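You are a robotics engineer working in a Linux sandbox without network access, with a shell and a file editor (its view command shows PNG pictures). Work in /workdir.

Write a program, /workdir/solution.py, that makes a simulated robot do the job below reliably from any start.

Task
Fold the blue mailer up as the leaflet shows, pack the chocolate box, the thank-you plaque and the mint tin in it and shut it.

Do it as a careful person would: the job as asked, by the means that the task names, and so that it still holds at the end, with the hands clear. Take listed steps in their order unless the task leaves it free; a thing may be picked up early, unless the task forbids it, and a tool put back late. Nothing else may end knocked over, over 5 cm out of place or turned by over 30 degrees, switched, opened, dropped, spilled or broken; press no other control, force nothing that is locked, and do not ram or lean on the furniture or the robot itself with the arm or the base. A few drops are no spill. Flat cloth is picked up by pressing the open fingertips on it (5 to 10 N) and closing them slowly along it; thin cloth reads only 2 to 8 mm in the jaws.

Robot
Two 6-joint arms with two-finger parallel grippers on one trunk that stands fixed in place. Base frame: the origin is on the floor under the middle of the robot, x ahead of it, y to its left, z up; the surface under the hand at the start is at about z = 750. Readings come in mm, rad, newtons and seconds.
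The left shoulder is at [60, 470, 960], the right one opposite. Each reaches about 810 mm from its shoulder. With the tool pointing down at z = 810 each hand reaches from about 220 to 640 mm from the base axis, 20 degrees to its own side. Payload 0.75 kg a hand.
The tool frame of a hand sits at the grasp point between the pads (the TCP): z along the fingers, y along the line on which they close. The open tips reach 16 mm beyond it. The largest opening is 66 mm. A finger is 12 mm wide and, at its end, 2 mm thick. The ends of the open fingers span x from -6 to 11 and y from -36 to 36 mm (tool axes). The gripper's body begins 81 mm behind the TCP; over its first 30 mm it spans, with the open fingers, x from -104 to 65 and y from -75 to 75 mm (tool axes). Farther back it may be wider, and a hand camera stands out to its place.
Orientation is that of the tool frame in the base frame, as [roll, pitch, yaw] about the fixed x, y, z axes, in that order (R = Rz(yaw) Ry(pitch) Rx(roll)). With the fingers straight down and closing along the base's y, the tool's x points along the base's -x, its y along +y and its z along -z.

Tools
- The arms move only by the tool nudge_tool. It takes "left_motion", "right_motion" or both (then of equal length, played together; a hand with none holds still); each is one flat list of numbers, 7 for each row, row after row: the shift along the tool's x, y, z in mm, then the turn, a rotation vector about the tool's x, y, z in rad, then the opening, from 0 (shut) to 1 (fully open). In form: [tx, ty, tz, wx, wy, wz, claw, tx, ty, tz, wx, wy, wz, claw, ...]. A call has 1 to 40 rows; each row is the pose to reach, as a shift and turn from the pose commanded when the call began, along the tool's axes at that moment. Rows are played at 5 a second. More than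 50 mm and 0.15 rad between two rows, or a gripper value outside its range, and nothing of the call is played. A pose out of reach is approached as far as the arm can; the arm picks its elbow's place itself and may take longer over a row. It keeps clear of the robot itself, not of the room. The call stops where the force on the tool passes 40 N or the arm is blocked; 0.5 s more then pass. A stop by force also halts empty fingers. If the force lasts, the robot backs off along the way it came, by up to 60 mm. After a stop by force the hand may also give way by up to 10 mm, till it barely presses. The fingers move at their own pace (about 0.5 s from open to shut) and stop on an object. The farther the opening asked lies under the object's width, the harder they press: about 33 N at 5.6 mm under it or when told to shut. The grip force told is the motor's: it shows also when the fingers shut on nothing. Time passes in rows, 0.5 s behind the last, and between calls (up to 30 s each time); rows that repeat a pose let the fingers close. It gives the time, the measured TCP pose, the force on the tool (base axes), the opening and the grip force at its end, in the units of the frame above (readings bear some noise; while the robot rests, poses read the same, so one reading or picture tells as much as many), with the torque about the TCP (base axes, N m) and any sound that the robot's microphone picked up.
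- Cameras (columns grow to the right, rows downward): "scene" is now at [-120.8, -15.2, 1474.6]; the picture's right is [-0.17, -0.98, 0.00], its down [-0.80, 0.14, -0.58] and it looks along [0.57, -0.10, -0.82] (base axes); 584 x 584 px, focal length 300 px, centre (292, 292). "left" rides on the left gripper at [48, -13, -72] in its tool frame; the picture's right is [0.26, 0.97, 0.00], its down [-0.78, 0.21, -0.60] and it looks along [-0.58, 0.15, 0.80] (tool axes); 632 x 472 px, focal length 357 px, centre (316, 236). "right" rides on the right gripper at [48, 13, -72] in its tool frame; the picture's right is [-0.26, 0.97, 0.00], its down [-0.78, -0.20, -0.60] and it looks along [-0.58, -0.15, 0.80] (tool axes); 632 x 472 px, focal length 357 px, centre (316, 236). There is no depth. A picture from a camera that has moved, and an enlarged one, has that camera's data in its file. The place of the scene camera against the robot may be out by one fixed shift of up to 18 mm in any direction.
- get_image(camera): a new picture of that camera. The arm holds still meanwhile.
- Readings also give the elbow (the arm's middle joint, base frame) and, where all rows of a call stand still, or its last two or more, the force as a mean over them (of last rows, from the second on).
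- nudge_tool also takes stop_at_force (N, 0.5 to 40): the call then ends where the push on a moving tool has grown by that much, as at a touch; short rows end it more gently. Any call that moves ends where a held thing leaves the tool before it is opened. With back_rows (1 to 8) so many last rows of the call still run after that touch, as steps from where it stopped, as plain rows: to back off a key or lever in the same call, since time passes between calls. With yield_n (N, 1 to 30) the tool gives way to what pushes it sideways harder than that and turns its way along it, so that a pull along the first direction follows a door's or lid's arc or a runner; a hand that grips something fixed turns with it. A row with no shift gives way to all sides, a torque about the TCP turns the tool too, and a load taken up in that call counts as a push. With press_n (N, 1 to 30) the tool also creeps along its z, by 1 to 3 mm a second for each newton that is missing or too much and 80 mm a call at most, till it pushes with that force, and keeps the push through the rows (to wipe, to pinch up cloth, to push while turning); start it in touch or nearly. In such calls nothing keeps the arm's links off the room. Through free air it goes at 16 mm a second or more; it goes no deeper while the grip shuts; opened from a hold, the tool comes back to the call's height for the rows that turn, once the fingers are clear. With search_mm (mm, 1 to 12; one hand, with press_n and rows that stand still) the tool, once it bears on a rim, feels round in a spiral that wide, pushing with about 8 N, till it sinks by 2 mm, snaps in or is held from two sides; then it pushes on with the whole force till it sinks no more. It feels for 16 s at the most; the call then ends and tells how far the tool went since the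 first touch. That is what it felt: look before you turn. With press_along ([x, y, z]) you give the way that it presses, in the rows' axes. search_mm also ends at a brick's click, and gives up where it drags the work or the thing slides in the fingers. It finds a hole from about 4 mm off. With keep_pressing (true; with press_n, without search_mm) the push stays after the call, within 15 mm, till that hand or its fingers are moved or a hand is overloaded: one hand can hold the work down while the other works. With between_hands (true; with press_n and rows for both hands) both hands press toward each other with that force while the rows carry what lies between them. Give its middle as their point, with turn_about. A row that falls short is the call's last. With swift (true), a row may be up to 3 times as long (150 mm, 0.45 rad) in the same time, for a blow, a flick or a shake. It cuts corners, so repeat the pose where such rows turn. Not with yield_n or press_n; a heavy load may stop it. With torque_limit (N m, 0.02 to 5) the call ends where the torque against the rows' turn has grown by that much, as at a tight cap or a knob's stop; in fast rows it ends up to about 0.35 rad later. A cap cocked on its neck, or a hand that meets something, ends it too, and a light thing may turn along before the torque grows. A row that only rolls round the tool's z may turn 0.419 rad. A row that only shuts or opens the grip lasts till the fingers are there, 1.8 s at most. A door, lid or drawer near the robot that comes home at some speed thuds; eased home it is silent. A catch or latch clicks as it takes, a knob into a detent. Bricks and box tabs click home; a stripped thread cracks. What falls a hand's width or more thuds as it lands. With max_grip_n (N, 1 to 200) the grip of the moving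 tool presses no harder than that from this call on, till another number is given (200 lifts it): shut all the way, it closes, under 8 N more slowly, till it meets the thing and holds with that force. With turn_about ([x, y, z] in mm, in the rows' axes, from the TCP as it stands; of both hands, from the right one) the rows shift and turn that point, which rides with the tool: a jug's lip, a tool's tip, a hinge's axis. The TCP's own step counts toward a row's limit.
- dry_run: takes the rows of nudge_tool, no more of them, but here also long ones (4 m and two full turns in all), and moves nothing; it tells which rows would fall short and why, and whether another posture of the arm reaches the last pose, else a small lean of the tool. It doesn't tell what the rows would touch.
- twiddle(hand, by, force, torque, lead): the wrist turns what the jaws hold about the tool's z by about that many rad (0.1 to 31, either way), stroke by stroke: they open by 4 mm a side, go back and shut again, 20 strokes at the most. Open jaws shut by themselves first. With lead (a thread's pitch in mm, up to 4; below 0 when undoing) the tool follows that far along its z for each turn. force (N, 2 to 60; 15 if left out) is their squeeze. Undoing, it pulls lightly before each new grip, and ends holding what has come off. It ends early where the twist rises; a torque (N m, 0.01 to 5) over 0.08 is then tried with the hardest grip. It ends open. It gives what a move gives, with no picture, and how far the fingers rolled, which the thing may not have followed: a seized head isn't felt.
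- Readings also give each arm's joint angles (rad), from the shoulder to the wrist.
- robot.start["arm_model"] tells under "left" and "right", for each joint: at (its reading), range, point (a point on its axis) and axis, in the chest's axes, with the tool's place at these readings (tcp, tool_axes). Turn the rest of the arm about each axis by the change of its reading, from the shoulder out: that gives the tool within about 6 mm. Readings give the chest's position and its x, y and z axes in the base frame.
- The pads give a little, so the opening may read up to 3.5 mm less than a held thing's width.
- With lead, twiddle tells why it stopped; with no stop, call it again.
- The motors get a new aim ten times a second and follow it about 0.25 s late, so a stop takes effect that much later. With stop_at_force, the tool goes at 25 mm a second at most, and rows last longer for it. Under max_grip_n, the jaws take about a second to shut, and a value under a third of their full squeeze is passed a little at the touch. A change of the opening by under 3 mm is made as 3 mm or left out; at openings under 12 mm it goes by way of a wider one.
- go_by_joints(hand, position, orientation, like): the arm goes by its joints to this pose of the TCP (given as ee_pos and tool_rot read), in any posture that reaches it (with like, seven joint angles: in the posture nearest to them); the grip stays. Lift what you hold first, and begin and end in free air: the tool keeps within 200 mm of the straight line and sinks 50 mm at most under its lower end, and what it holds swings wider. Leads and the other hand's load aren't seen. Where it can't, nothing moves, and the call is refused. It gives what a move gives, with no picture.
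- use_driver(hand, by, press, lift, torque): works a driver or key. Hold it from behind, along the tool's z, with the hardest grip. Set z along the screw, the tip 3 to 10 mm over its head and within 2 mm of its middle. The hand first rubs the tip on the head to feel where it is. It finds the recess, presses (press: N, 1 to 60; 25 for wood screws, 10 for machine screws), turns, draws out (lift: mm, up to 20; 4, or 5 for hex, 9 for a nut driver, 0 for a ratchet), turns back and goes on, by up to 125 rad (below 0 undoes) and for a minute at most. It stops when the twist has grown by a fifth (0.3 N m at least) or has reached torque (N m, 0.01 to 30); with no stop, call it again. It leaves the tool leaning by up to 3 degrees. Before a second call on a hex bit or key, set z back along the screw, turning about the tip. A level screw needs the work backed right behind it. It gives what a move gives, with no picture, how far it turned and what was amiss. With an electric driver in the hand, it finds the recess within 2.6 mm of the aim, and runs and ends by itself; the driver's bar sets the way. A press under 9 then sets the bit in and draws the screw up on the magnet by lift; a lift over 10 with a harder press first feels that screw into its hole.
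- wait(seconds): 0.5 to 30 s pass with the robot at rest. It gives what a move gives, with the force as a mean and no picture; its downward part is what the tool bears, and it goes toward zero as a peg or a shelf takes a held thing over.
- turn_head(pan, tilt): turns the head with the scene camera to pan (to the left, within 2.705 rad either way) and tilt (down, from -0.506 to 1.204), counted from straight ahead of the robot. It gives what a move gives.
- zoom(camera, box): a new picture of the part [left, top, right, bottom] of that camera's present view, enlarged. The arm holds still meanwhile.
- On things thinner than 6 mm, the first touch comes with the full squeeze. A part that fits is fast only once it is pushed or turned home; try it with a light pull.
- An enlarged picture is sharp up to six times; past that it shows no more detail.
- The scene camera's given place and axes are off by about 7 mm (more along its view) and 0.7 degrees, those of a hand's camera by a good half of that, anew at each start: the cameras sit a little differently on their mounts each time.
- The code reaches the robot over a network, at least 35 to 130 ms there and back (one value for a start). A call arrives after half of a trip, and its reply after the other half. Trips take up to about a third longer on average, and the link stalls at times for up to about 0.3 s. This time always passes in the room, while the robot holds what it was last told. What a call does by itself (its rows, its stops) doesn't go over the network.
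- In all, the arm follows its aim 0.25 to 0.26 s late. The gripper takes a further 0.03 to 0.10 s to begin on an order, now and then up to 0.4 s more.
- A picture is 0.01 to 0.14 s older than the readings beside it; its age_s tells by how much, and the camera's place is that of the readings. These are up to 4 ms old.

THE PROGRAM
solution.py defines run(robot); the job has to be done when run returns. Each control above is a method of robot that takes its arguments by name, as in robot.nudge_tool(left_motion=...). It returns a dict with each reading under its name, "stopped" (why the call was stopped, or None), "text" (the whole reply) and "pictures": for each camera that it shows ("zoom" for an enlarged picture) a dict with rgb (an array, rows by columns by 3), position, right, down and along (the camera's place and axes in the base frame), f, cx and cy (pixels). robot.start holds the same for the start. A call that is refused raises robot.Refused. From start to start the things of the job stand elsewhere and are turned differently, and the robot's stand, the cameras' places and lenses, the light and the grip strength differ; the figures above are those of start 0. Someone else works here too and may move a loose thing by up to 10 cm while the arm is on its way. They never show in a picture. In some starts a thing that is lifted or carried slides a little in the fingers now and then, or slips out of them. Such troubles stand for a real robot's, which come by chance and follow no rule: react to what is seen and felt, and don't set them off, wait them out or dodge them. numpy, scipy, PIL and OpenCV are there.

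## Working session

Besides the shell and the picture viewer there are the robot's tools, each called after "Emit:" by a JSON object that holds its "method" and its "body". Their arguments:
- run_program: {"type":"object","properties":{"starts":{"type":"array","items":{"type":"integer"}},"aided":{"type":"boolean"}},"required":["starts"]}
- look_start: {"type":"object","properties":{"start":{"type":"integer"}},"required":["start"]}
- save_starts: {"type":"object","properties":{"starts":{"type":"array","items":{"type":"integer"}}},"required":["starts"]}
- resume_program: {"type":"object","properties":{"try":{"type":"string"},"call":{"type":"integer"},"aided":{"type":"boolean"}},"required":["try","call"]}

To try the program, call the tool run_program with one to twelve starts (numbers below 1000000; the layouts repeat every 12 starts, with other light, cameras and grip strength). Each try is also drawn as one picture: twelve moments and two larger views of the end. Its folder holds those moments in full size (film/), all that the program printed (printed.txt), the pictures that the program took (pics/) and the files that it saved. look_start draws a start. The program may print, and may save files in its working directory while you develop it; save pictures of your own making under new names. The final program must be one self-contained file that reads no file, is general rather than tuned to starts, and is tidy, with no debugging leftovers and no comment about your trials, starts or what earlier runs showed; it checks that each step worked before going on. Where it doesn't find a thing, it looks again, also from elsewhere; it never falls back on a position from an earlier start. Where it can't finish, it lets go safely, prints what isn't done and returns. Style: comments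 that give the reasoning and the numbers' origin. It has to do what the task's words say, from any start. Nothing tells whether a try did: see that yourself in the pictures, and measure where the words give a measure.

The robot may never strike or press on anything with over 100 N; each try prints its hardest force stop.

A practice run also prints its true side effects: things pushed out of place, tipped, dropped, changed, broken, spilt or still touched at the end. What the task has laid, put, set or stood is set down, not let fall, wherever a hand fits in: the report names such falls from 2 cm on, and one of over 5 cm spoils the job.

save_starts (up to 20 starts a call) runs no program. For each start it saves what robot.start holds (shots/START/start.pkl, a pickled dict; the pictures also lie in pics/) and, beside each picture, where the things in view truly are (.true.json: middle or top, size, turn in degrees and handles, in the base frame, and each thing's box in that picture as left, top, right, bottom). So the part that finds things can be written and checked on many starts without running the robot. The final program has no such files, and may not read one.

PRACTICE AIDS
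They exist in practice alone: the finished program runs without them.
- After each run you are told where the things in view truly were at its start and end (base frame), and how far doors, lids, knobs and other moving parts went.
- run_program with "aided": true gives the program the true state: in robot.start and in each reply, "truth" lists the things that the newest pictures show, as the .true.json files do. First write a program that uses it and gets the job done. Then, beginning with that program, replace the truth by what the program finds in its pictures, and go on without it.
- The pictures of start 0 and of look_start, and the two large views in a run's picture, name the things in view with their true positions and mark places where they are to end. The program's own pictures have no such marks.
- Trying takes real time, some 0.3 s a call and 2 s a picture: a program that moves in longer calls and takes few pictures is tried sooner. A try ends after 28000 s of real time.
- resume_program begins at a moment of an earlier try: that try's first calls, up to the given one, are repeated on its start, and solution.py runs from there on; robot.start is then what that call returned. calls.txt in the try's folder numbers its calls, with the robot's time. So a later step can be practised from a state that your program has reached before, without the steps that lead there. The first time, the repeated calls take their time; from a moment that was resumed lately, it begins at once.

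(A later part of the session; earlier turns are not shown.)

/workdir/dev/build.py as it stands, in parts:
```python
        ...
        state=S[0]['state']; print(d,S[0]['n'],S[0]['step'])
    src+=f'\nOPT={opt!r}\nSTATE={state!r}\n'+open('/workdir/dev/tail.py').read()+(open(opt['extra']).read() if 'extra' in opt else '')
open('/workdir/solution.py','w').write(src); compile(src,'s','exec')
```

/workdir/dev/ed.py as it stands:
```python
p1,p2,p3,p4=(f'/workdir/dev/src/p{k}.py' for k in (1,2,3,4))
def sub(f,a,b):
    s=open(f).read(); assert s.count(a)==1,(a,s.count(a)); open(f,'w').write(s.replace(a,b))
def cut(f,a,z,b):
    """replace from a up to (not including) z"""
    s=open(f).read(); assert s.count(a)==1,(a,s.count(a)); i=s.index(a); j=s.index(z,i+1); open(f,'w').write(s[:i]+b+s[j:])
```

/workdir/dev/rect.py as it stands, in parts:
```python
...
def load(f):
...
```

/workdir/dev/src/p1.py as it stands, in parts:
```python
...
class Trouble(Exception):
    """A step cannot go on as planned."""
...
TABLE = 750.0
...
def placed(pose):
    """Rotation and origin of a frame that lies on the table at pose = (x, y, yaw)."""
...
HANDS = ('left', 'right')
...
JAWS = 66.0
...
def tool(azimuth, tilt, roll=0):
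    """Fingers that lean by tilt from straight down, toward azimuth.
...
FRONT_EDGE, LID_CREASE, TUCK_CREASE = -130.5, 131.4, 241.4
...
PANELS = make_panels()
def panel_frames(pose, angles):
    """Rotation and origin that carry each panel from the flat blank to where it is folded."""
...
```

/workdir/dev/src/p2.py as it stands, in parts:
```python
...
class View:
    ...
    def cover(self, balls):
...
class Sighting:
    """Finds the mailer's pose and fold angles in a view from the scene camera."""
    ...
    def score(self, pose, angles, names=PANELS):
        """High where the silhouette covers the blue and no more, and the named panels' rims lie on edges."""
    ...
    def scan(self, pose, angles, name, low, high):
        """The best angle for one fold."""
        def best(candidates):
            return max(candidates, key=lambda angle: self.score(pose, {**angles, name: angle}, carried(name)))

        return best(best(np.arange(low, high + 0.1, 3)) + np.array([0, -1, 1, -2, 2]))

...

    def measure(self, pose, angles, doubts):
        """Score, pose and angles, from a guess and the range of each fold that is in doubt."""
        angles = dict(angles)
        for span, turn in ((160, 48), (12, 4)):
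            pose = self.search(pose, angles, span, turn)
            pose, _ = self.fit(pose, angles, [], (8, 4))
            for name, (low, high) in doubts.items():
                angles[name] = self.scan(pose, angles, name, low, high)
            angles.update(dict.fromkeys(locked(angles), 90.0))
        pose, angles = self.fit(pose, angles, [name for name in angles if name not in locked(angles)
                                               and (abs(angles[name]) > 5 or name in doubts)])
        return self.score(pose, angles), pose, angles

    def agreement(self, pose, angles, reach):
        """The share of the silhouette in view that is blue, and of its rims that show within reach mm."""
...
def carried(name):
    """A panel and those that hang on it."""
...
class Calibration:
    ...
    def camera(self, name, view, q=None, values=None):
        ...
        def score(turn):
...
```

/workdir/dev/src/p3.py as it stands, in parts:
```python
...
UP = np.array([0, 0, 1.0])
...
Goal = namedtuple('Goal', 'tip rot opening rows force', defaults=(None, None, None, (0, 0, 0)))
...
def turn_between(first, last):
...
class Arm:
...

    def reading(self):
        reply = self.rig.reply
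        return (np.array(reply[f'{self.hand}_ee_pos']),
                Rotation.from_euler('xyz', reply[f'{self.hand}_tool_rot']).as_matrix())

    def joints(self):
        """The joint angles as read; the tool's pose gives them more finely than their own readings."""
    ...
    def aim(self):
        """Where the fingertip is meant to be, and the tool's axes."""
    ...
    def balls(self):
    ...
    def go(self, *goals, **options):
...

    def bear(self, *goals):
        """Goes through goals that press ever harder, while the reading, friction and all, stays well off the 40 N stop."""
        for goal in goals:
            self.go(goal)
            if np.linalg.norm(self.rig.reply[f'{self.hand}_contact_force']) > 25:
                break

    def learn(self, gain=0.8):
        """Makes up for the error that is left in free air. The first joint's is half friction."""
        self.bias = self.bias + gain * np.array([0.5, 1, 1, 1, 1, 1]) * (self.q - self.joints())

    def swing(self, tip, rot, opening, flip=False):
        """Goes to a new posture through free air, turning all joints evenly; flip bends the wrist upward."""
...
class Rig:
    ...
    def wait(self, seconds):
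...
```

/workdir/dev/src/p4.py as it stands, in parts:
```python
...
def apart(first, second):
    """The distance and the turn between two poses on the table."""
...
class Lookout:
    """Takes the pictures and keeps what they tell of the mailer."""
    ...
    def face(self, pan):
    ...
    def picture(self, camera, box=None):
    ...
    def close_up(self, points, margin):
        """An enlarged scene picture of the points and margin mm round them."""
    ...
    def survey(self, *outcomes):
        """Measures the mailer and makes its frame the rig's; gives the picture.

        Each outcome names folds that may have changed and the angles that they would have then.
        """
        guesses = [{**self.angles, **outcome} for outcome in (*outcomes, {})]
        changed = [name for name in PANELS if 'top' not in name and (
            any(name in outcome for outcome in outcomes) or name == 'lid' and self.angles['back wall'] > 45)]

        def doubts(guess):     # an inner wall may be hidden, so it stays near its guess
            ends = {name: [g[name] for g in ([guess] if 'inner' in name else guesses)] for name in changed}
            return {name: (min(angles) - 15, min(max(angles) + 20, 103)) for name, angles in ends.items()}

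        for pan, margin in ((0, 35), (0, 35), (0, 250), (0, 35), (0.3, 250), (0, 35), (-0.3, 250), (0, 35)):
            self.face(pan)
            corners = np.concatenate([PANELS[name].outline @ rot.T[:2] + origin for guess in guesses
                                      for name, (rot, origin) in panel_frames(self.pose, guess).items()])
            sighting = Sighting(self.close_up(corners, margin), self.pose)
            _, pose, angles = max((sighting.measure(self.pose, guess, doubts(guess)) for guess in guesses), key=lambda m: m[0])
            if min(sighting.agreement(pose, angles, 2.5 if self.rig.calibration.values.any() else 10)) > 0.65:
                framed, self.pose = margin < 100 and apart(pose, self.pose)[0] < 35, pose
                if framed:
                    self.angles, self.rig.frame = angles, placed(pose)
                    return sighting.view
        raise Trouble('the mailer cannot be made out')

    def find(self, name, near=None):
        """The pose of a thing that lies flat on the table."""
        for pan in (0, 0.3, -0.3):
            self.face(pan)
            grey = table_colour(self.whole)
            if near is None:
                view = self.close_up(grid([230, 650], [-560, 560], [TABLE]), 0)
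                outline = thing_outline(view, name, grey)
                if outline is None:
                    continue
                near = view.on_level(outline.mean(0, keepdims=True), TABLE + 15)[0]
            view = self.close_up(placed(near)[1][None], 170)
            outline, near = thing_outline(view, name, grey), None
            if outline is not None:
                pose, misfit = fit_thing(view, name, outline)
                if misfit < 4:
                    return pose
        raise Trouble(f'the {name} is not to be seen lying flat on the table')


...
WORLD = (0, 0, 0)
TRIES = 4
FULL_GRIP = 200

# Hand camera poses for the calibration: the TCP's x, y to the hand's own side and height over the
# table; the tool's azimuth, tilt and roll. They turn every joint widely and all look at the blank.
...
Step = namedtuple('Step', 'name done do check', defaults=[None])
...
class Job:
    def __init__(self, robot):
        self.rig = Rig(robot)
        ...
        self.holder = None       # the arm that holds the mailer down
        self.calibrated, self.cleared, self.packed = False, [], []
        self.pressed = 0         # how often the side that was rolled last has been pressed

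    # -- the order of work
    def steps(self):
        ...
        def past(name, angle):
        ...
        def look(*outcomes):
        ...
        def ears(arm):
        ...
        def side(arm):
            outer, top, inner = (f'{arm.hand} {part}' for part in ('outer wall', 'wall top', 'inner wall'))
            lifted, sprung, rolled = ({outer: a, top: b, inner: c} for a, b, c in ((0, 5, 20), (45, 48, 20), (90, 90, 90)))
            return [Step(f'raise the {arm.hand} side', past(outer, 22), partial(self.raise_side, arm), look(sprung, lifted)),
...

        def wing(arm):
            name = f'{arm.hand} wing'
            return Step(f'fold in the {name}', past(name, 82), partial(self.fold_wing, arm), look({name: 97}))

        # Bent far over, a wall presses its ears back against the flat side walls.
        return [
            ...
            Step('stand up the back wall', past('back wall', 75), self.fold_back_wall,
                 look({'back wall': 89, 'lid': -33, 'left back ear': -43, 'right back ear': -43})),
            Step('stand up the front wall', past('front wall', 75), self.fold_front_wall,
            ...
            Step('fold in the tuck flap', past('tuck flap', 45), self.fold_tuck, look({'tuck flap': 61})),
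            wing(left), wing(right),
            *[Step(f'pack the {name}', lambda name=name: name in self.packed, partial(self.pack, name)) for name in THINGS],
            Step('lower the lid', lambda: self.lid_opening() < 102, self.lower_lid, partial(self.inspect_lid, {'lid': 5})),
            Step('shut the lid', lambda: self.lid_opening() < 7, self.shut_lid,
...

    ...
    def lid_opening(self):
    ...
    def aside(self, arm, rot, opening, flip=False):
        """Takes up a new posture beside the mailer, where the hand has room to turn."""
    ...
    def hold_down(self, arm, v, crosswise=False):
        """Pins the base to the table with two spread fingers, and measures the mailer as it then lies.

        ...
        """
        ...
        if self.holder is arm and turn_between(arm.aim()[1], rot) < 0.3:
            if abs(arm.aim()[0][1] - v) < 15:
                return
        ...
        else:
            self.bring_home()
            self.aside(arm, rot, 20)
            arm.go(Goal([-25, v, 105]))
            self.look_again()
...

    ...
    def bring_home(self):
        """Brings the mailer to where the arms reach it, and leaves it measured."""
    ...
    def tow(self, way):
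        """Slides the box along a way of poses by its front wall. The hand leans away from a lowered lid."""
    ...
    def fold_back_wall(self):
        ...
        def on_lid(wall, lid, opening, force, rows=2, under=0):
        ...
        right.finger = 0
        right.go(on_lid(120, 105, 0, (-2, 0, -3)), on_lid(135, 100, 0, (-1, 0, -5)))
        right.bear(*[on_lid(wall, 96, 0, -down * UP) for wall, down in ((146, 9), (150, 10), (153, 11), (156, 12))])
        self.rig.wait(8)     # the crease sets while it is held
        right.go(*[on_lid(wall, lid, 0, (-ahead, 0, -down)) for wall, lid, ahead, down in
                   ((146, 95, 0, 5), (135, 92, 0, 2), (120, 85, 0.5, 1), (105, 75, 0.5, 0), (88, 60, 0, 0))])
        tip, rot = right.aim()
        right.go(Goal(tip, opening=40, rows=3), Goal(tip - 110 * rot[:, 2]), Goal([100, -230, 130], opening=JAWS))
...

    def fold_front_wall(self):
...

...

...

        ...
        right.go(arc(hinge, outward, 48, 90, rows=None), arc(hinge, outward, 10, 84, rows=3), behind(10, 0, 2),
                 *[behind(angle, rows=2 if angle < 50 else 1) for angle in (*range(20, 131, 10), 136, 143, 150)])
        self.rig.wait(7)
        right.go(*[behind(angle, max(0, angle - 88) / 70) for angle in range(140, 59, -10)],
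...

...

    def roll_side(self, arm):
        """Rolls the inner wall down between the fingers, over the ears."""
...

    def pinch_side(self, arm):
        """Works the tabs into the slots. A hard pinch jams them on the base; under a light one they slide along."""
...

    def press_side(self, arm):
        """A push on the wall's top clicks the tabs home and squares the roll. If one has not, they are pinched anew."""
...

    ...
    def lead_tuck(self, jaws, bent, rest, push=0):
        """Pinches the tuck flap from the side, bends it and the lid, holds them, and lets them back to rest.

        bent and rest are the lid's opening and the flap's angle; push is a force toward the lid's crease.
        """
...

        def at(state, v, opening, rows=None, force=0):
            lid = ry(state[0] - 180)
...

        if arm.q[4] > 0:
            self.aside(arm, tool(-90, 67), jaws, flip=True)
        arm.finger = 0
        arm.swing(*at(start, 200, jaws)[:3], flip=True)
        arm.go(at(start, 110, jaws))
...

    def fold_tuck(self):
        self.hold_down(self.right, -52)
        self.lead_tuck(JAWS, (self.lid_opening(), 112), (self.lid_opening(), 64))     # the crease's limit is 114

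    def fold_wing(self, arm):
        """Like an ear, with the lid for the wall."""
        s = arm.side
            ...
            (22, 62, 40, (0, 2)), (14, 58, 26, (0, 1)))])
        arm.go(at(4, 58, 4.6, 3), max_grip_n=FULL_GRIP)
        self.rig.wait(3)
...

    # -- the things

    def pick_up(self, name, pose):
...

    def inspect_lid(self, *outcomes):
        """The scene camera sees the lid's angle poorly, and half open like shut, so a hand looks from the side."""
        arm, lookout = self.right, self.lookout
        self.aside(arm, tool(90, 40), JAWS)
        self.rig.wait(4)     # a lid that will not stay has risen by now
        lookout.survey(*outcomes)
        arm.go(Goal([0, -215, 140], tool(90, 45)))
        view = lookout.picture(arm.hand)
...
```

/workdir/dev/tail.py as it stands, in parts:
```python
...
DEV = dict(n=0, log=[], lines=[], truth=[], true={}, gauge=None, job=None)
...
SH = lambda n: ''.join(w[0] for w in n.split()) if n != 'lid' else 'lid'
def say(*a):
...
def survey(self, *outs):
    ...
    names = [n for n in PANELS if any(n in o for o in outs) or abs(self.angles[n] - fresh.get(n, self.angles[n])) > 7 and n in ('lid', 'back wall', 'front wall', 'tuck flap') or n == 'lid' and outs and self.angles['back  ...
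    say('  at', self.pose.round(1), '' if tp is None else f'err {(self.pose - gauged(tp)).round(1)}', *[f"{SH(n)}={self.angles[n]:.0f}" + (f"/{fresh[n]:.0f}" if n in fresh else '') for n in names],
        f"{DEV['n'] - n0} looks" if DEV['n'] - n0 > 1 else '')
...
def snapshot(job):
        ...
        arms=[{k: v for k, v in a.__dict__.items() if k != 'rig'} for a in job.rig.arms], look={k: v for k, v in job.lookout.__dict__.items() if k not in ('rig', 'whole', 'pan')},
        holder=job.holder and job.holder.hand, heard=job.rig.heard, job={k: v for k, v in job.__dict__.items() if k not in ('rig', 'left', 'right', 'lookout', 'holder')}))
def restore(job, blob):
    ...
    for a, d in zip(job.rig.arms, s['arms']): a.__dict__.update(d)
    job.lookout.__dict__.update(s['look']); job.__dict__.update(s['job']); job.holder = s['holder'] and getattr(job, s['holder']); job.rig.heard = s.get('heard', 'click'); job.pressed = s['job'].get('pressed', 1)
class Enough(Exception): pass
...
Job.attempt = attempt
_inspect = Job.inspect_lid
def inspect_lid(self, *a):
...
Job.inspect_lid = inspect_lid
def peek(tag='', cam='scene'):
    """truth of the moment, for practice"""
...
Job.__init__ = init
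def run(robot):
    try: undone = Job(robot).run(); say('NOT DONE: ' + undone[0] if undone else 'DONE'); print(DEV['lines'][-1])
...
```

```bash
cd /workdir && cp -r dev/src dev/src_073 && cat > /tmp/e.py <<'E'
exec(open('dev/ed.py').read())
cut(p3,'    def bear(self, *goals):','    def learn(','''    def bear(self, *goals):
        """Goes through goals that press ever harder, while the reading, friction and all, stays well off the 40 N stop."""
        for goal in goals:
            self.go(goal)
            if self.load() > 25:
                self.rig.wait(3)     # a crease gives way meanwhile
                if self.load() > 25:
                    break

''')
sub(p3,'''    def reading(self):''','''    def load(self):
        return np.linalg.norm(self.rig.reply[f'{self.hand}_contact_force'])

    def reading(self):''')
sub(p4,'''        right.go(on_lid(120, 105, 0, (-2, 0, -3)), on_lid(135, 100, 0, (-1, 0, -5)))
        right.bear(*[on_lid(wall, 96, 0, -down * UP) for wall, down in ((146, 9), (150, 10), (153, 11), (156, 12))])
        self.rig.wait(8)     # the crease sets while it is held
        right.go(*[on_lid(wall, lid, 0, (-ahead, 0, -down)) for wall, lid, ahead, down in
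                   ((146, 95, 0, 5), (135, 92, 0, 2), (120, 85, 0.5, 1), (105, 75, 0.5, 0), (88, 60, 0, 0))])
''','''        # The lid is bent back on the way, so that it will lean well clear of the hands that work in the box.
        right.go(on_lid(120, 100, 0, (-2, 0, -3)), on_lid(135, 92, 0, (-1, 0, -5)))
        right.bear(*[on_lid(wall, lid, 0, -down * UP) for wall, lid, down in
                     ((146, 84, 9), (150, 80, 10), (153, 77, 11), (156, 76, 11.5), (159, 76, 11.5), (161, 76, 11.5))])
        self.rig.wait(10)     # the crease sets while it is held
        right.go(*[on_lid(wall, lid, 0, (-ahead, 0, -down)) for wall, lid, ahead, down in
                   ((148, 76, 0, 5), (135, 73, 0, 2), (120, 66, 0.5, 1), (105, 56, 0.5, 0), (90, 42, 0, 0))])
''')
sub(p4,"'lid': -33, 'left back ear': -43, 'right back ear': -43","'lid': -46, 'left back ear': -45, 'right back ear': -45")
sub(p4,"136, 143, 150)])\n        self.rig.wait(7)","136, 143, 149, 155)])\n        self.rig.wait(10)")
s=open(p4).read().replace('* 52)','* HOLD_OFF)').replace('self.right, -52)','self.right, -HOLD_OFF)'); open(p4,'w').write(s)
sub(p4,"FULL_GRIP = 200\n","FULL_GRIP = 200\nHOLD_OFF = 62            # with the holding hand this far off the middle, an inner wall swings past its camera\n")
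sub(p4,"if abs(arm.aim()[0][1] - v) < 15:","if abs(arm.aim()[0][1] - v) < 6:")
# one step for rolling and clicking
cut(p4,"            lifted, sprung, rolled = (","        def wing(arm):",'''            lifted, sprung, unrolled, rolled = ({outer: a, top: b, inner: c} for a, b, c in
                                                ((0, 5, 20), (45, 48, 20), (50, 46, 65), (90, 90, 90)))
            return [Step(f'raise the {arm.hand} side', past(outer, 22), partial(self.raise_side, arm), look(sprung, lifted)),
                    Step(f'roll in the {arm.hand} side', lambda: past(outer, 80)() and arm in self.clicked,
                         partial(self.roll_side, arm, rolled, sprung, unrolled), look(rolled, sprung, unrolled))]

''')
sub(p4,'''        self.calibrated, self.cleared, self.packed = False, [], []
        self.pressed = 0         # how often the side that was rolled last has been pressed
''','''        self.calibrated, self.cleared, self.clicked, self.packed = False, [], [], []
''')
cut(p4,"    def roll_side(self, arm):","    def pinch_side(",'''    def roll_side(self, arm, *outcomes):
        """Rolls the inner wall down between the fingers, over the ears. A push on the top squares the roll."""
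        at, outer = partial(self.over_side, arm), f'{arm.hand} outer wall'
        self.hold_down(self.other(arm), -arm.side * HOLD_OFF)
        if turn_between(arm.aim()[1], at(215, 102, 52).rot) > 0.3:
            self.aside(arm, at(215, 102, 52).rot, 0)
        arm.finger, self.rig.heard = -arm.side, ''
        if self.lookout.angles[outer] < 80:
            arm.go(at(215, 102, 52), at(165, 100, 52, 53), at(100, 98, 52, 53, (1, 0), 4), at(66, 96, 50, None, (2, 1), 3),
                   at(52, 80, 30, None, (2, 2.5), 4), at(50, 62, 17, None, (1.5, 2.5), 3),
                   at(56, 44, 8, None, (1.5, 2.5), 3), at(70, 29, 3, None, (1, 2), 3), at(69, 16, 0, 32, (0, 1), 3))
        else:     # rolled already, but the tabs stand beside their slots
            arm.go(at(130, 110, 0, 40), at(72, 100, 0, 40), at(72, 25, 0, 40))
        self.pinch_side(arm)
        self.lookout.survey(*outcomes)
        if self.lookout.angles[outer] > 80:
            arm.go(at(170, 110, 60), at(60, 105, 68), at(60, 92, 68))
            arm.bear(*[at(60, 81, 68, 0, (0, down), 4) for down in (8, 12, 16)])
            arm.go(at(60, 100, 68, rows=3), at(170, 110, 60), at(215, 110, 52))
            if 'click' in self.rig.heard:
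                self.clicked.append(arm)

''')
cut(p4,"    def press_side(self, arm):","        \"\"\"Pinches the tuck flap from the side",'''    def view_lid(self, arm):
        """The scene camera sees the lid's angle poorly, and half open like shut, so a hand looks from the side.

        Gives the lid's axes and the middle of its crease, in the mailer's frame.
        """
        lookout = self.lookout
        self.aside(arm, tool(-90 * arm.side, 67), JAWS, flip=True)
        arm.go(Goal([30, 225 * arm.side, 140], tool(-90 * arm.side, 62)))
        lookout.measure_lid(arm)
        rot, origin = panel_frames(WORLD, lookout.angles)['lid']
        return rot, origin + rot @ [LID_CREASE, 0, 0] - TABLE * UP

    def lead_tuck(self, jaws, bent, rest, push=0):
''')
cut(p4,"        bent and rest are the lid's opening","        def at(state, v,",'''        bent and rest are the lid's opening (None leaves it) and the flap's angle; push is a force toward the crease.
        """
        arm, crease = self.left, self.view_lid(self.left)[1]
        start = self.lid_opening(), max(0, self.lookout.angles['tuck flap'])
        bent, rest = ((opening or start[0], flap) for opening, flap in (bent, rest))

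''')
sub(p4,'''        if arm.q[4] > 0:
            self.aside(arm, tool(-90, 67), jaws, flip=True)
        arm.finger = 0
        arm.swing(*at(start''','''        arm.swing(*at(start''')
sub(p4,"self.lead_tuck(JAWS, (self.lid_opening(), 112), (self.lid_opening(), 64))","self.lead_tuck(JAWS, (None, 112), (None, 64))")
cut(p4,'        """Like an ear, with the lid for the wall."""',"        arm.go(at(4, 58, 4.6, 3)",'''        """Like an ear, with the lid for the wall. The finger pushes far out on the wing, or the lid would give instead."""
        s = arm.side
        self.hold_down(self.other(arm), -s * 10, crosswise=True)
        lid, crease = self.view_lid(arm)

        def at(inside, v, opening, rows=None, force=(0, 0)):
            return Goal(crease + lid @ [58, s * v, inside], lid @ tool(-90 * s, 90, -90 * s), opening, rows,
                        lid @ [0, -s * force[1], force[0]])

        arm.finger = -s
        arm.swing(*at(-30, 205, 0)[:3], flip=True)
        arm.go(at(-30, 175, 0))
        arm.learn(0.5)
        arm.go(at(-26, 140, 0), at(0, 140, 0, 3, (1, 0)), *[at(inside, v, opening, 2, force) for inside, v, opening, force in (
            (16, 140, 0, (1, 0)), (30, 135, 10, (1, 0.5)), (44, 123, 30, (1, 1)), (49, 107, 56, (0.5, 1.5)),
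            (42, 90, 64, (0, 2.3)), (33, 74, 56, (0, 2.5)), (22, 62, 40, (0, 2)), (14, 58, 26, (0, 1)))])
''')
sub(p4,'''        self.bring_home()
        self.inspect_lid()
        self.lead_tuck(40, (46''','''        self.bring_home()
        self.lead_tuck(40, (46''')
sub(p4,'''    # -- the things
''','''    def open_lid(self):
        """Bends the lid back till its flaps are out of the way of the hand that packs."""
        self.hold_down(self.right, -10, crosswise=True)
        self.lead_tuck(40, (178, 64), (140, 64))

    # -- the things
''')
sub(p4,'''            wing(left), wing(right),
''','''            wing(left), wing(right),
            Step('open the lid wide', lambda: self.lid_opening() > 127, self.open_lid, self.inspect_lid),
''')
sub(p4,"partial(self.fold_wing, arm), look({name: 97}))","partial(self.fold_wing, arm),\n                        partial(self.inspect_lid, {name: 97}) if arm is right else look({name: 97}))")
cut(p4,"    def inspect_lid(self, *outcomes):","def run(robot):",'''    def inspect_lid(self, *outcomes):
        self.rig.wait(4)     # a lid that will not stay has moved by now
        self.lookout.survey(*outcomes)
        self.view_lid(self.right if self.holder is self.left else self.left)


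''')
sub(p4,'''    def find(self, name, near=None):''','''    def measure_lid(self, arm):
        """The angles of the lid and its tuck flap, from a hand that looks along their creases."""
        view = self.picture(arm.hand)
        view.eye, view.axes = self.rig.calibration.camera(arm.hand, view, arm.joints())
        for other in self.rig.arms:
            if other is not arm:
                view.cover(other.balls())
        sighting = Sighting(view, self.pose)
        flaps = (50, 65, 90) if self.angles['tuck flap'] > 30 else (0, 20)
        angles = max(({**self.angles, 'lid': lid, 'tuck flap': flap} for lid in range(90, -76, -3) for flap in flaps),
                     key=partial(sighting.score, self.pose))
        for name, doubt in (('tuck flap', 15), ('lid', 3), ('tuck flap', 3)):
            angles[name] = sighting.scan(self.pose, angles, name, angles[name] - doubt, angles[name] + doubt)
        self.angles = angles

    def find(self, name, near=None):''')
t='/workdir/dev/tail.py'
cut(t,"_inspect = Job.inspect_lid","def peek(",'''_ml = Lookout.measure_lid
def measure_lid(self, arm):
    before = dict(self.angles); _ml(self, arm)
    DEV['log'].append(dict(n=DEV['n'], kind='side', before=before, pose=self.pose.copy(), angles=dict(self.angles), ta=dict(DEV['true']), hand=arm.hand, q=arm.joints(), values=self.rig.calibration.values, mounts=self.rig.calibration.mounts, balls=[b for a in self.rig.arms if a is not arm for b in a.balls()]))
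    say('  side view', *[f"{SH(n)}={self.angles[n]:.0f}/{DEV['true'].get(n, 0):.0f}" for n in ('lid', 'tuck flap')], *[f'{SH(n)}={v:.0f}' for n, v in DEV['true'].items() if abs(v - 90) > 4 and n not in ('lid', 'tuck flap')])
Lookout.measure_lid = measure_lid
''')
sub(t,"job={k: v for k, v in job.__dict__.items() if k not in ('rig', 'left', 'right', 'lookout', 'holder')}","clicked=[a.hand for a in job.clicked], job={k: v for k, v in job.__dict__.items() if k not in ('rig', 'left', 'right', 'lookout', 'holder', 'clicked')}")
sub(t,"job.pressed = s['job'].get('pressed', 1)","job.clicked = [getattr(job, h) for h in s.get('clicked', [h for h in HANDS if job.lookout.angles[h + ' outer wall'] > 80])]")
sub(t,"    say('  at', self.pose.round(1),","    if any('wall top' in k for o in outs for k in o): names += [n for n in ('front wall', 'back wall') if n not in names]\n    say('  at', self.pose.round(1),")
E
python3 /tmp/e.py && cat dev/dry2.py | head -70; sed -n '/^class View/,/^class Edges/p' dev/src/p2.py
```

```text
"""offline run of the whole job with a perfect robot: python3 dev/dry2.py [dx dy dyaw]; checks reach, row limits, clearances"""
exec(open('/workdir/dev/L.py').read())
from scipy.spatial import ConvexHull, cKDTree
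def surf(V,step=8):
    V=np.array(V,float); out=[]
    for a,b,c in V[ConvexHull(V).simplices]:
        n=int(max(np.linalg.norm(a-b),np.linalg.norm(a-c),np.linalg.norm(b-c))/step)+1
        i,j=np.meshgrid(range(n+1),range(n+1)); k=i+j<=n
        out.append(a+np.outer(i[k],b-a)/n+np.outer(j[k],c-a)/n)
    P=np.concatenate(out); return P[np.unique(np.round(P/(step*0.7)),axis=0,return_index=True)[1]]
FING=surf(np.r_[grid((-1.4,8.6),(0,2),(15.4,)),grid((-21,21.5),(4,23.5),(-33,)),grid((-27,27),(5.7,25.5),(-50,)),grid((-19,19),(5,26),(-72,))])
FIX=np.r_[surf(grid((-19,19),(-75,75),(-72,-97))),surf(grid((-32,32),(-36,36),(-97,-215))),surf(grid((-108,-65),(-22,22),(-135,-93))),surf(grid((-65,-30),(-14,14),(-135,-105)))]
CAM=surf(grid((41,59),(-9,9),(-91,-73)))
def cloud(h,P,R,w): return np.r_[FIX,CAM+[0,-13*SIDE[h],0],FING+[0,w/2,0],(FING+[0,w/2,0])*[1,-1,1]]@R.T+P
def dry(k,off,verbose=False):
    start=pickle.load(open(f'/workdir/shots/{k}/start.pkl','rb'))
    t=json.load(open(glob.glob(f'/workdir/shots/{k}/pics/*scene.true.json')[0])); t=t if isinstance(t,list) else t.get('things',t)
    W={x['name']:np.array([*x['centre'][:2],x['yaw']+(90 if 'mailer' in x['name'] else 0)],float) for x in t if 'now' not in x and 'centre' in x}
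    rep={}; cur={'step':'','swing':False}
    def note(key,val,low=True):
        d=rep.setdefault(cur['step'],{}); d[key]=(min if low else max)(d.get(key,val),val)
    class Fake:
        class Refused(Exception): pass
        def __init__(s):
            s.r=dict(start,text='heard: click',stopped=None); s.start=dict(s.r); s.calls=s.rows=s.pics=0
            s.q={h:qread(start,h) for h in HANDS}; s.cmd={h:forward(h,s.q[h]) for h in HANDS}; s.w={h:66 for h in HANDS}; s.hold={h:0 for h in HANDS}
        def set(s,h,P,R,near=None):
            s.cmd[h]=(P,R); q=inverse(h,P,R,s.q[h] if near is None else near)
            note('dq',np.degrees(np.abs(q-s.q[h]).max()) if near is None else 0,False); s.q[h]=q
            note('q5',abs(np.degrees(q[4]))); note('span',np.linalg.norm(P-R[:,2]*WRIST_TO_TCP-shoulder(h)),False); 
            for j,m in enumerate(np.degrees(np.minimum(q-JOINT_MIN,JOINT_MAX-q))):
                if m<18: note(f'LIM{h[0]}{j+1}{"+" if q[j]>1 or j==2 and q[j]>1 else "-"}',m)
            P,R=forward(h,q+SAG); s.r[h+'_ee_pos']=P; s.r[h+'_tool_rot']=Rotation.from_matrix(R).as_euler('xyz'); s.r[h+'_joint angles']=np.insert(q*JOINT_SIGN[h],2,0)
            s.r[h+'_width']=max(s.w[h],s.hold[h])
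            if verbose:
                C=cloud(h,P,R,s.r[h+'_width']); o=OTHER[h]
                note('hands',cKDTree(C).query(cloud(o,*forward(o,s.q[o]),s.w[o])[::3])[0].min())
                note('deck',np.hypot(np.maximum(C[:,0]-DECK_X,0),np.maximum(C[:,2]-DECK_Z,0)).min()); note('ymax',np.abs(C[:,1]).max(),False)
                if cur['swing']:
                    d=[np.hypot(np.maximum(PANELS[n].outside((C-o)@r),0),((C-o)@r)[:,2]).min() for n,(r,o) in panel_frames(W['blue mailer'],job.lookout.angles).items()]
                    note('swing',min(min(d),C[:,2].min()-TABLE-(17 if 0 else 0)))
        def nudge_tool(s,**k):
            s.calls+=1; c0=dict(s.cmd); M={h:np.reshape(k[h+'_motion'],(-1,7)) for h in HANDS if h+'_motion' in k}
            for i in range(len(list(M.values())[0])):
                s.rows+=1
                for h in M:
                    r=M[h][i]; P,R=c0[h][0]+c0[h][1]@r[:3],c0[h][1]@rotmat(r[3:6])
                    assert np.linalg.norm(P-s.cmd[h][0])<50 and turn_between(R,s.cmd[h][1])<0.15 and 0<=r[6]<=1
                    s.w[h]=66*r[6]; s.set(h,P,R)
            return dict(s.r)
        def go_by_joints(s,hand,position,orientation,like):
            s.calls+=1; s.set(hand,np.array(position),Rotation.from_euler('xyz',orientation).as_matrix(),np.delete(like,2)*JOINT_SIGN[hand]); return dict(s.r)
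        def wait(s,seconds): s.rows+=5*seconds; return dict(s.r)
    f=Fake()
    class L2(Lookout):
        def survey(s,*outs):
            f.pics+=1; s.pose=W['blue mailer']; s.rig.frame=placed(s.pose)
            if outs: s.angles={**s.angles,**outs[0]}
            if outs and 'back wall' in outs[0]: W['blue mailer']=np.array(HOME)+off
            if outs and 'left front ear' in outs[0] and 'front wall' in outs[0] or outs and outs[0].get('right wing',0)>50: W['blue mailer']=np.array(HOME)+[[70,-70,20],[70,70,-20],[-70,70,20],[-70,-70,-20]][k%4]
        def find(s,name,near=None): f.pics+=2; return W[name].copy()
        def picture(s,*a): f.pics+=1
    class C2(Calibration):
        def add(s,name,*a): s.mounts[name]=1
        def solve(s): return {'a':1}
    class J2(Job):
        def insist(s,step): cur['step']=step.name; return super().insist(step)
        def drag(s,way,spot): super().drag(way,spot); W['blue mailer']=np.array(HOME)+off*[.5,.5,.33 if off[2]>0 else .75]
        def inspect_lid(s,*a):
            try: super().inspect_lid(*a)
class View:
    """A picture with its camera's place, as given and as corrected."""

    def __init__(self, picture):
        self.f, self.centre = picture['f'], np.array([picture['cx'], picture['cy']])
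        self.given = np.array(picture['position']), np.c_[picture['right'], picture['down'], picture['along']]
        self.eye, self.axes = self.given
        self.covered = np.zeros(picture['rgb'].shape[:2], np.uint8)
        self.rgb = cv2.GaussianBlur(picture['rgb'].astype(np.float32), (0, 0), 0.7)
        red, blue = self.rgb[..., 0], self.rgb[..., 2]
        self.chroma = blue - red
        # In light or shade the card's (b - r) / (b + r) is over 0.3; table and robot stay under 0.1.
        self.blue = np.clip((self.chroma / (blue + red + 12) - 0.1) / 0.2, 0, 1)
        # Each pixel votes for card or against it. The black fingers and the box's dark inside abstain.
        self.vote = np.where((self.blue < 0.5) & (self.rgb.max(2) < 45), 0, self.blue - 0.5).astype(np.float32)

    def project(self, points, camera=None):
        eye, axes = camera or (self.eye, self.axes)
        local = (points - eye) @ axes
        return self.centre + self.f * local[..., :2] / np.maximum(local[..., 2:], 1)

    def on_level(self, pixels, z):
        rays = np.c_[(pixels - self.centre) / self.f, np.ones(len(pixels))] @ self.axes.T
        return self.eye + rays * (z - self.eye[2]) / rays[:, 2:]

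    def pixels_per_mm(self, point):
        return self.f / ((point - self.eye) @ self.axes[:, 2])

    @staticmethod
    def sample(image, pixels, outside=0.0):
        return ndimage.map_coordinates(image, [pixels[..., 1] - 0.5, pixels[..., 0] - 0.5], order=1, cval=outside)

    def cover(self, balls):
        for centre, radius in balls:
            cv2.circle(self.covered, tuple(int(k) for k in self.project(centre)),
                       int(radius * abs(self.pixels_per_mm(centre))), 1, -1)

    def unseen(self, points):
        """Which points lie behind the deck or behind an arm."""
        rays = points - self.eye
        hidden = (points + rays * (DECK_Z - points[..., 2:]) / rays[..., 2:])[..., 0] < DECK_X + 6
        hidden &= (points[..., 2] < DECK_Z) & (self.eye[2] > DECK_Z)
        return hidden | (self.sample(self.covered, self.project(points)) > 0)


def shifted(camera, change):
    """A camera moved by change[:3] and turned by change[3:] degrees, both along its own axes."""
    eye, axes = camera
    return eye + axes @ change[:3], axes @ rotmat(np.radians(change[3:]))


class Edges:
```

```bash
cd /workdir && sed -n 70,100p dev/dry2.py; cat dev/resurvey.py
```

```text
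            try: super().inspect_lid(*a)
            except (AttributeError,TypeError): pass
        def tow(s,way): super().tow(way); W['blue mailer']=np.array(HOME)+off
        def pick_up(s,name,pose):
            h='left' if pose[1]>0 else 'right'; f.hold[h]=THINGS[name][1]; return super().pick_up(name,pose)
        def set_down(s,arm,name,spot):
            super().set_down(arm,name,spot); f.hold[arm.hand]=0; r,o=s.rig.frame; W[name]=np.array([o[0],o[1],np.degrees(np.arctan2(r[1,0],r[0,0]))])
    sw=Arm.swing
    def swing(s,*a,**k):
        cur['swing']=True
        try: sw(s,*a,**k)
        finally: cur['swing']=False
    Arm.swing=swing
    job=J2(f); job.lookout=L2(job.rig); job.rig.calibration=C2()
    import io,contextlib; o=io.StringIO()
    with contextlib.redirect_stdout(o): und=job.run()
    print(o.getvalue()[:150].replace('\n','|'),end='')
    Arm.swing=sw
    print(k,off,'undone',und[:1],f.calls,'calls',f.rows,'rows',f.pics,'pics')
    if verbose:
        for n,d in rep.items(): print(f'{n[:34]:34}',' '.join(f'{a} {b:.0f}' for a,b in d.items()))
if __name__=='__main__':
    if len(sys.argv)>1: dry(int(sys.argv[1]),np.array([float(x) for x in sys.argv[2:5]]),True)
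    else:
        for k in range(12): a=np.radians(k*60+k//6*30); dry(k,np.array([max(-7.8,13.8*np.cos(a)),13.8*np.sin(a),8.9 if k<6 else -3.9]).round(1))
"""replays logged surveys: python3 dev/resurvey.py RUN/START first last"""
exec(open('/workdir/dev/L.py').read())
SH = lambda n: ''.join(w[0] for w in n.split()) if n != 'lid' else 'lid'
def replay(r,a,b,extra=None):
    L=log(r); carry=None; errs=[]
    for s in L:
        if s['kind']!='survey' or not a<=s['n']<=b or s['tp'] is None: continue
        class R: calibration=Calibration(); frame=None
        R.calibration.values=s['values']
        class L2(Lookout):
            def face(self,pan): pass
            def close_up(self,*k): return sview(L,s)
        lo=L2(R); lo.pose,lo.angles=s['before'][0],carry or s['before'][1]
        try: lo.survey(*(s['outs'] or (extra(lo) if extra else ())))
        except Trouble: print(s['n'],'FAILED'); continue
        carry=lo.angles; e=lo.pose-s['tp']; errs.append(e); fr=s['fresh']
        print(s['n'],e.round(1),*[f"{SH(n)}={lo.angles[n]:.0f}/{fr[n]:.0f}" for n in fr if n in PANELS and (abs(lo.angles[n]-fr[n])>8 and 'inner' not in n and 'top' not in n or n in('lid','tuck flap'))],end=' | ')
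    print('\n',r,'max',np.abs(errs).max(0).round(1))
if __name__=='__main__': replay(sys.argv[1],int(sys.argv[2]),int(sys.argv[3]))
```

```bash
cd /workdir && cat > /tmp/e.py <<'E'
exec(open('dev/ed.py').read())
cut(p4,"        guesses = [{**self.angles, **outcome} for outcome in (*outcomes, {})]","        raise Trouble('the mailer cannot be made out')",'''        guesses = [{**self.angles, **outcome} for outcome in (*outcomes, {})]
        changed = {name for outcome in outcomes for name in outcome if 'top' not in name}
        loose = {'lid': (-75, 95)} if self.angles['back wall'] > 45 else {}
        changed.update(loose)

        def doubts(guess, puzzled):
            """An inner wall may be hidden, so it stays near its guess. If nothing fits, the lid's parts may be anywhere."""
            ends = {name: [g[name] for g in ([guess] if 'inner' in name else guesses)] for name in changed}
            ranges = {name: (min(angles) - 15, min(max(angles) + 20, 103)) for name, angles in ends.items()}
            if puzzled and loose:
                ranges.update(dict.fromkeys(carried('lid'), (-21, 103)), **loose)
            return {name: ranges[name] for name in PANELS if name in ranges}

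        puzzled = False
        for pan, margin in ((0, 35), (0, 35), (0, 250), (0, 35), (0.3, 400), (0, 35), (-0.3, 400), (0, 35)):
            self.face(pan)
            corners = np.concatenate([PANELS[name].outline @ rot.T[:2] + origin for guess in guesses
                                      for name, (rot, origin) in panel_frames(self.pose, guess).items()])
            sighting = Sighting(self.close_up(corners, margin), self.pose)
            _, pose, angles = max((sighting.measure(self.pose, guess, doubts(guess, puzzled), 125 + margin)
                                   for guess in guesses), key=lambda measured: measured[0])
            if min(sighting.agreement(pose, angles, 2.5 if self.rig.calibration.values.any() else 10)) > 0.65:
                framed, self.pose = margin < 100 and apart(pose, self.pose)[0] < 35, pose
                if framed:
                    self.angles, self.rig.frame = angles, placed(pose)
                    return sighting.view
            else:
                puzzled = True
''')
sub(p2,'''    def measure(self, pose, angles, doubts):
        """Score, pose and angles, from a guess and the range of each fold that is in doubt."""
        angles = dict(angles)
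        for span, turn in ((160, 48), (12, 4)):''','''    def measure(self, pose, angles, doubts, within):
        """Score, pose and angles, from a guess that is right within so many mm and the range of each fold in doubt."""
        angles = dict(angles)
        for span, turn in ((within, 48), (12, 4)):''')
sub(p2,'''        """The best angle for one fold."""
        def best(candidates):
            return max(candidates, key=lambda angle: self.score(pose, {**angles, name: angle}, carried(name)))
''','''        """The best angle for one fold. Where the picture does not tell, it stays as it is."""
        def best(candidates):
            return max(candidates, key=lambda angle: self.score(pose, {**angles, name: angle}, carried(name))
                       - 0.02 * abs(angle - angles[name]))
''')
d='/workdir/dev/dry2.py'
cut(d,"        def inspect_lid(s,*a):","        def tow(s,way)","")
sub(d,"        def picture(s,*a): f.pics+=1\n","        def picture(s,*a): f.pics+=1\n        def measure_lid(s,*a): f.pics+=1\n")
E
python3 /tmp/e.py && python3 dev/dry2.py && python3 dev/dry2.py 1 0 0 0 | tail -22 | cut -c1-150
```

```text
0 [13.8  0.   8.9] undone [] 375 calls 3636.0 rows 113 pics
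1 [ 6.9 12.   8.9] undone [] 375 calls 3634.0 rows 113 pics
2 [-6.9 12.   8.9] undone [] 376 calls 3593.0 rows 113 pics
3 [-7.8  0.   8.9] undone [] 375 calls 3626.0 rows 113 pics
4 [ -6.9 -12.    8.9] undone [] 375 calls 3612.0 rows 113 pics
5 [  6.9 -12.    8.9] undone [] 374 calls 3613.0 rows 113 pics
6 [12.   6.9 -3.9] undone [] 374 calls 3616.0 rows 113 pics
7 [ 0.  13.8 -3.9] undone [] 375 calls 3610.0 rows 113 pics
8 [-7.8  6.9 -3.9] undone [] 376 calls 3601.0 rows 113 pics
9 [-7.8 -6.9 -3.9] undone [] 374 calls 3602.0 rows 113 pics
10 [ -0.  -13.8  -3.9] undone [] 375 calls 3620.0 rows 113 pics
11 [12.  -6.9 -3.9] undone [] 373 calls 3585.0 rows 113 pics
move the chocolate box out of the  dq 9 q5 38 span 414 hands 676 deck 186 ymax 587 swing 114
move the thank-you plaque out of t dq 10 q5 25 span 347 hands 705 deck 60 ymax 587 swing 114
move the mint tin out of the way   dq 5 q5 39 span 467 hands 561 deck 195 ymax 587 swing 114
lift the right wing                dq 16 q5 10 span 573 hands 74 deck 105 ymax 494 swing 39 LIMr2- 13 LIMl2- 13
stand up the back wall             dq 10 q5 12 span 527 hands 73 deck 34 ymax 479 swing 38 LIMr2- 15 LIMr6- 17
stand up the front wall            dq 9 q5 21 span 538 hands 24 deck 23 ymax 463 swing 9
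fold in the left front ear         dq 10 q5 11 span 555 hands 29 deck 38 ymax 418 swing 33 LIMr2- 15
fold in the left back ear          dq 8 q5 54 span 486 hands 39 deck 74 ymax 385 LIMl2- 17
fold in the right front ear        dq 12 q5 11 span 583 LIMr2- 17 hands 50 deck 37 ymax 445 swing 35 LIMl2- 14 LIMl2+ 6
fold in the right back ear         dq 8 q5 57 span 473 hands 39 deck 74 ymax 425
raise the right side               dq 14 q5 11 span 583 LIMl2+ 9 hands 70 deck 136 ymax 472 LIMl2- 16 swing 45
roll in the right side             dq 15 q5 27 span 469 hands 36 deck 141 ymax 442
raise the left side                dq 15 q5 33 span 542 hands 69 deck 135 ymax 434 swing 52
roll in the left side              dq 16 q5 26 span 501 hands 30 deck 141 ymax 403
fold in the tuck flap              dq 6 q5 11 span 546 hands 121 deck 146 ymax 422 swing 38 LIMl2- 14
fold in the left wing              dq 8 q5 58 span 548 hands 71 deck 93 ymax 442 swing 23 LIMr2- 17 LIMl2- 14 LIMl5- 18
fold in the right wing             dq 12 q5 11 span 580 hands 65 deck 93 ymax 482 swing 23 LIMl2- 14 LIMl2+ 8 LIMr2- 15 LIMr5- 15
pack the chocolate box             dq 13 q5 11 span 590 LIMl2+ 10 hands 161 deck 99 ymax 586 LIMl2- 13 swing 49
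pack the thank-you plaque          dq 9 q5 25 span 574 hands 342 deck 66 ymax 586 swing 101 LIMr2- 16
pack the mint tin                  dq 9 q5 39 span 574 hands 342 deck 132 ymax 586 swing 101 LIMr2- 17
lower the lid                      dq 10 q5 11 span 508 hands 427 deck 85 ymax 518 swing 61
shut the lid                       dq 9 q5 11 span 556 hands 48 deck 130 ymax 527 swing 37 LIMl2- 14 LIMl2+ 6
```

```bash
cd /workdir && python3 dev/build.py from=73/7:145
```

```text
/workdir/runs/073_start7 145 stand up the back wall
```

Emit:
{"method": "resume_program", "body": {"try": "073_start7", "call": 145, "aided": true}}

```text
start 7: the program ran to its end; ended at 1208 s after 392 calls; force stops 0; side effects: none; picture: runs/074_start7/film.png
truly, at the start (base frame, mm): blue mailer middle [290.0, -39.0, 751.0], turned -77.0 degrees; chocolate box middle [355.0, 376.0, 758.0], turned -55.0 degrees; blue mailer inside top [294.0, -38.0, 753.0], turned -77.0 degrees; thank-you plaque middle [313.0, -401.0, 758.0], turned -117.0 degrees; mint tin middle [492.0, -272.0, 758.0], turned -61.0 degrees; blue mailer left back ear middle [353.0, 100.0, 751.0], turned to 0.0 degrees (shut 90.0, open 0.0); blue mailer back wall middle [382.0, -17.0, 751.0], turned to -0.0 degrees (shut 90.0, open 0.0); blue mailer left outer wall middle [259.0, 94.0, 751.0], turned to -0.0 degrees (shut 90.0, open 0.0); blue mailer left lid wing middle [444.0, 116.0, 751.0], turned to 0.0 degrees (shut 90.0, open 0.0); blue mailer left wall top middle [249.0, 133.0, 751.0], turned to 0.0 degrees (shut 90.0, open 0.0); blue mailer lid middle [472.0, 4.0, 751.0], turned to -0.0 degrees (shut 90.0, open 0.0); blue mailer right wall top middle [331.0, -211.0, 751.0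], turned to 0.0 degrees (shut 90.0, open 0.0); blue mailer right inner wall middle [340.0, -250.0, 751.0], turned to 0.0 degrees (shut 90.0, open 0.0); blue mailer left inner wall middle [240.0, 173.0, 751.0], turned to 0.0 degrees (shut 90.0, open 0.0); blue mailer right outer wall middle [322.0, -171.0, 751.0], turned to -0.0 degrees (shut 90.0, open 0.0); blue mailer right back ear middle [408.0, -134.0, 751.0], turned to 0.0 degrees (shut 90.0, open 0.0)
truly, at the end (base frame, mm): blue mailer middle [410.0, -18.0, 751.0], turned -79.0 degrees; blue mailer right wall top middle [427.0, -111.0, 827.0], turned to 87.6 degrees (shut 90.0, open 0.0); blue mailer right front ear middle [396.0, -117.0, 788.0], turned to 89.5 degrees (shut 90.0, open 0.0); mailer leaflet middle [661.0, 367.0, 883.0], turned -72.0 degrees; blue mailer right outer wall middle [428.0, -115.0, 789.0], turned to 89.6 degrees (shut 90.0, open 0.0); blue mailer right lid wing middle [426.0, -99.0, 804.0], turned to 98.8 degrees (shut 90.0, open 0.0); blue mailer right inner wall middle [426.0, -108.0, 790.0], turned to 91.8 degrees (shut 90.0, open 0.0); blue mailer left wall top middle [392.0, 76.0, 827.0], turned to 89.1 degrees (shut 90.0, open 0.0); blue mailer left outer wall middle [392.0, 79.0, 789.0], turned to 89.6 degrees (shut 90.0, open 0.0); blue mailer left front ear middle [362.0, 70.0, 788.0], turned to 89.5 degrees (shut 90.0, open 0.0); blue mailer left inner wall middle [393.0, 72.0, 790.0], turned to 90.4 degrees (shut 90.0, open 0.0); blue mailer left lid wing middle [397.0, 58.0, 805.0], turned to 111.1 degrees (shut 90.0, open 0.0)
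truly, parts that move: blue mailer left back ear turns from 90 (shut) to 0 (open) degrees: 0 at the start, -72.6 to 172 on the way, 89.5 at the end; blue mailer back wall turns from 90 (shut) to 0 (open) degrees: -0 at the start, -0 to 159.5 on the way, 89.5 at the end; blue mailer left outer wall turns from 90 (shut) to 0 (open) degrees: -0 at the start, -0 to 90.3 on the way, 89.6 at the end; blue mailer left lid wing turns from 90 (shut) to 0 (open) degrees: 0 at the start, -0.8 to 172 on the way, 111.1 at the end; blue mailer left wall top turns from 90 (shut) to 0 (open) degrees: 0 at the start, -1.5 to 99.5 on the way, 89.1 at the end; blue mailer lid turns from 90 (shut) to 0 (open) degrees: -0 at the start, -76.7 to 85.9 on the way, 85.5 at the end; blue mailer right wall top turns from 90 (shut) to 0 (open) degrees: 0 at the start, -1.5 to 94 on the way, 87.6 at the end; blue mailer right inner wall turns from 90 (shut) to 0 (open) degrees: 0 at the start, -0.1 to 109.9 on the way, 91.8 at the end
537 DONE
```

```bash
cd /workdir && cut -c1-170 runs/074_start7/dev.txt | grep -v "err \[[^]]*\] $"
```

```text
145 STAND UP THE BACK WALL t=285
166   at [395.9 -20.3   3.3] err [-0.1 -0.3 -0.5] bw=87/88 lid=-44 lbe=-38/-41 rbe=-37/-37 3 looks
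166 STAND UP THE FRONT WALL t=335
181   at [423.2 -25.2  12.2] err [-1.2 -0.9  0.1] fw=90 lid=-43 lfe=-24/-24 rfe=-24/-24 
181 FOLD IN THE LEFT FRONT EAR t=390
209   at [395.  -21.2   0. ] err [-0.8 -0.3 -0.1] lid=-42/-44 lfe=103/95 
209 FOLD IN THE LEFT BACK EAR t=453
215   at [394.7 -20.6   0.5] err [-0.3 -0.7 -0.3] lid=-43 lbe=96/94 
215 FOLD IN THE RIGHT FRONT EAR t=467
238   at [395.  -20.8   0.4] err [-0.6 -0.1 -0.3] lid=-43/-45 rfe=96/94 
238 FOLD IN THE RIGHT BACK EAR t=518
244   at [395.3 -21.4   0.3] err [-0.3 -0.5 -0.4] lid=-43 rbe=98/94 
244 RAISE THE RIGHT SIDE t=533
270   at [396.3 -19.1   0.6] err [-0.7 -0.2 -0.2] lid=-42 row=48/47 rwt=50/52 riw=21/20 fw=86/86 bw=82/84 
270 ROLL IN THE RIGHT SIDE t=587
272     stopped in row 4 (right hand): the held thing left the tool; the comma
273     stopped in row 1 (right hand): the held thing left the tool; the comma
276     heard: click, click 
279   at [396.2 -20.2   0.3] err [-0.5 -0.6 -0.5] lid=-43/-44 row=90 rwt=90/81 riw=90 fw=88/87 bw=86/88 
285   at [396.3 -20.2   0.3] err [-0.4 -0.6 -0.5] lid=-43/-44 row=90 rwt=90/89 riw=90 fw=88/88 bw=86/88 
285 RAISE THE LEFT SIDE t=624
316   at [396.6 -23.   -0.1] err [-1.2 -0.7 -0.1] lid=-43 low=48/47 lwt=50/54 liw=22/20 fw=89/88 bw=86/88 
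316 ROLL IN THE LEFT SIDE t=688
324     heard: click, click 
327   at [394.6 -20.2   0.8] err [-0.3  0.5 -0.9] lid=-41 low=90/90 lwt=90/80 liw=90 fw=90/88 bw=90/88 
334   at [394.7 -20.1   0.8] err [-0.2  0.7 -0.9] lid=-41/-45 low=90 lwt=90/90 liw=90 fw=90/89 bw=90/89 
334 FOLD IN THE TUCK FLAP t=734
340   side view lid=-45/-45 tf=-2/-0 lw=0 lfe=84 rw=12
347   at [394.5 -19.9   0.9] err [-0.5  0.6 -0.9] lid=-45/-42 tf=62 
347 FOLD IN THE LEFT WING t=769
366   side view lid=-44/-43 tf=65/62 lw=0 rw=12
373   at [395.1 -20.8   0.9] err [-0.4  0.5 -0.1] lid=-46 lw=95 
373 FOLD IN THE RIGHT WING t=826
394   side view lid=-45/-45 tf=60/62 lw=99 rw=12
402   at [395.8 -22.5   1.4] err [-0.2 -0.6  0.2] lid=-45 rw=98 
406   side view lid=-45/-45 tf=61/62 lw=99 rw=12
406 PACK THE CHOCOLATE BOX t=898
418   find chocolate box [361. 475.  89.] err [ 1.4 -4.7 -0.7]
421   find chocolate box [361. 475.  90.] err [ 0.8 -5.2 -0.2]
433 PACK THE THANK-YOU PLAQUE t=958
451 PACK THE MINT TIN t=988
454   find mint tin [ 490. -476.   90.] err [-3.2  1.2 -0.4]
457   find mint tin [ 490. -476.   91.] err [-3.1  0.9 -0.4]
469 LOWER THE LID t=1020
475   side view lid=-45/-45 tf=60/61 lw=99 rw=99
483   at [408.7 -22.2   1. ] err [-0.4  0.1  0. ] lid=14/12 
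487   side view lid=12/12 tf=63/59 lw=99 rw=99
487 SHUT THE LID t=1063
503   at [405.5 -21.7  11. ] err [-1.9 -1.  -0. ] lid=69 tf=88 
507   side view lid=80/12 tf=100/59 lw=100 rw=99
507 SHUT THE LID t=1126
516   at [407.4 -17.8  10.5] err [-1.   1.2 -0.5] lid=67 tf=100 
520   side view lid=81/12 tf=103/59 lw=105 rw=99
520 SHUT THE LID t=1160
529   at [408.2 -16.3  10.2] err [-1.2  0.7 -0.5] lid=65 tf=103 
533   side view lid=84/12 tf=107/59 lw=111 rw=99
537 DONE
```

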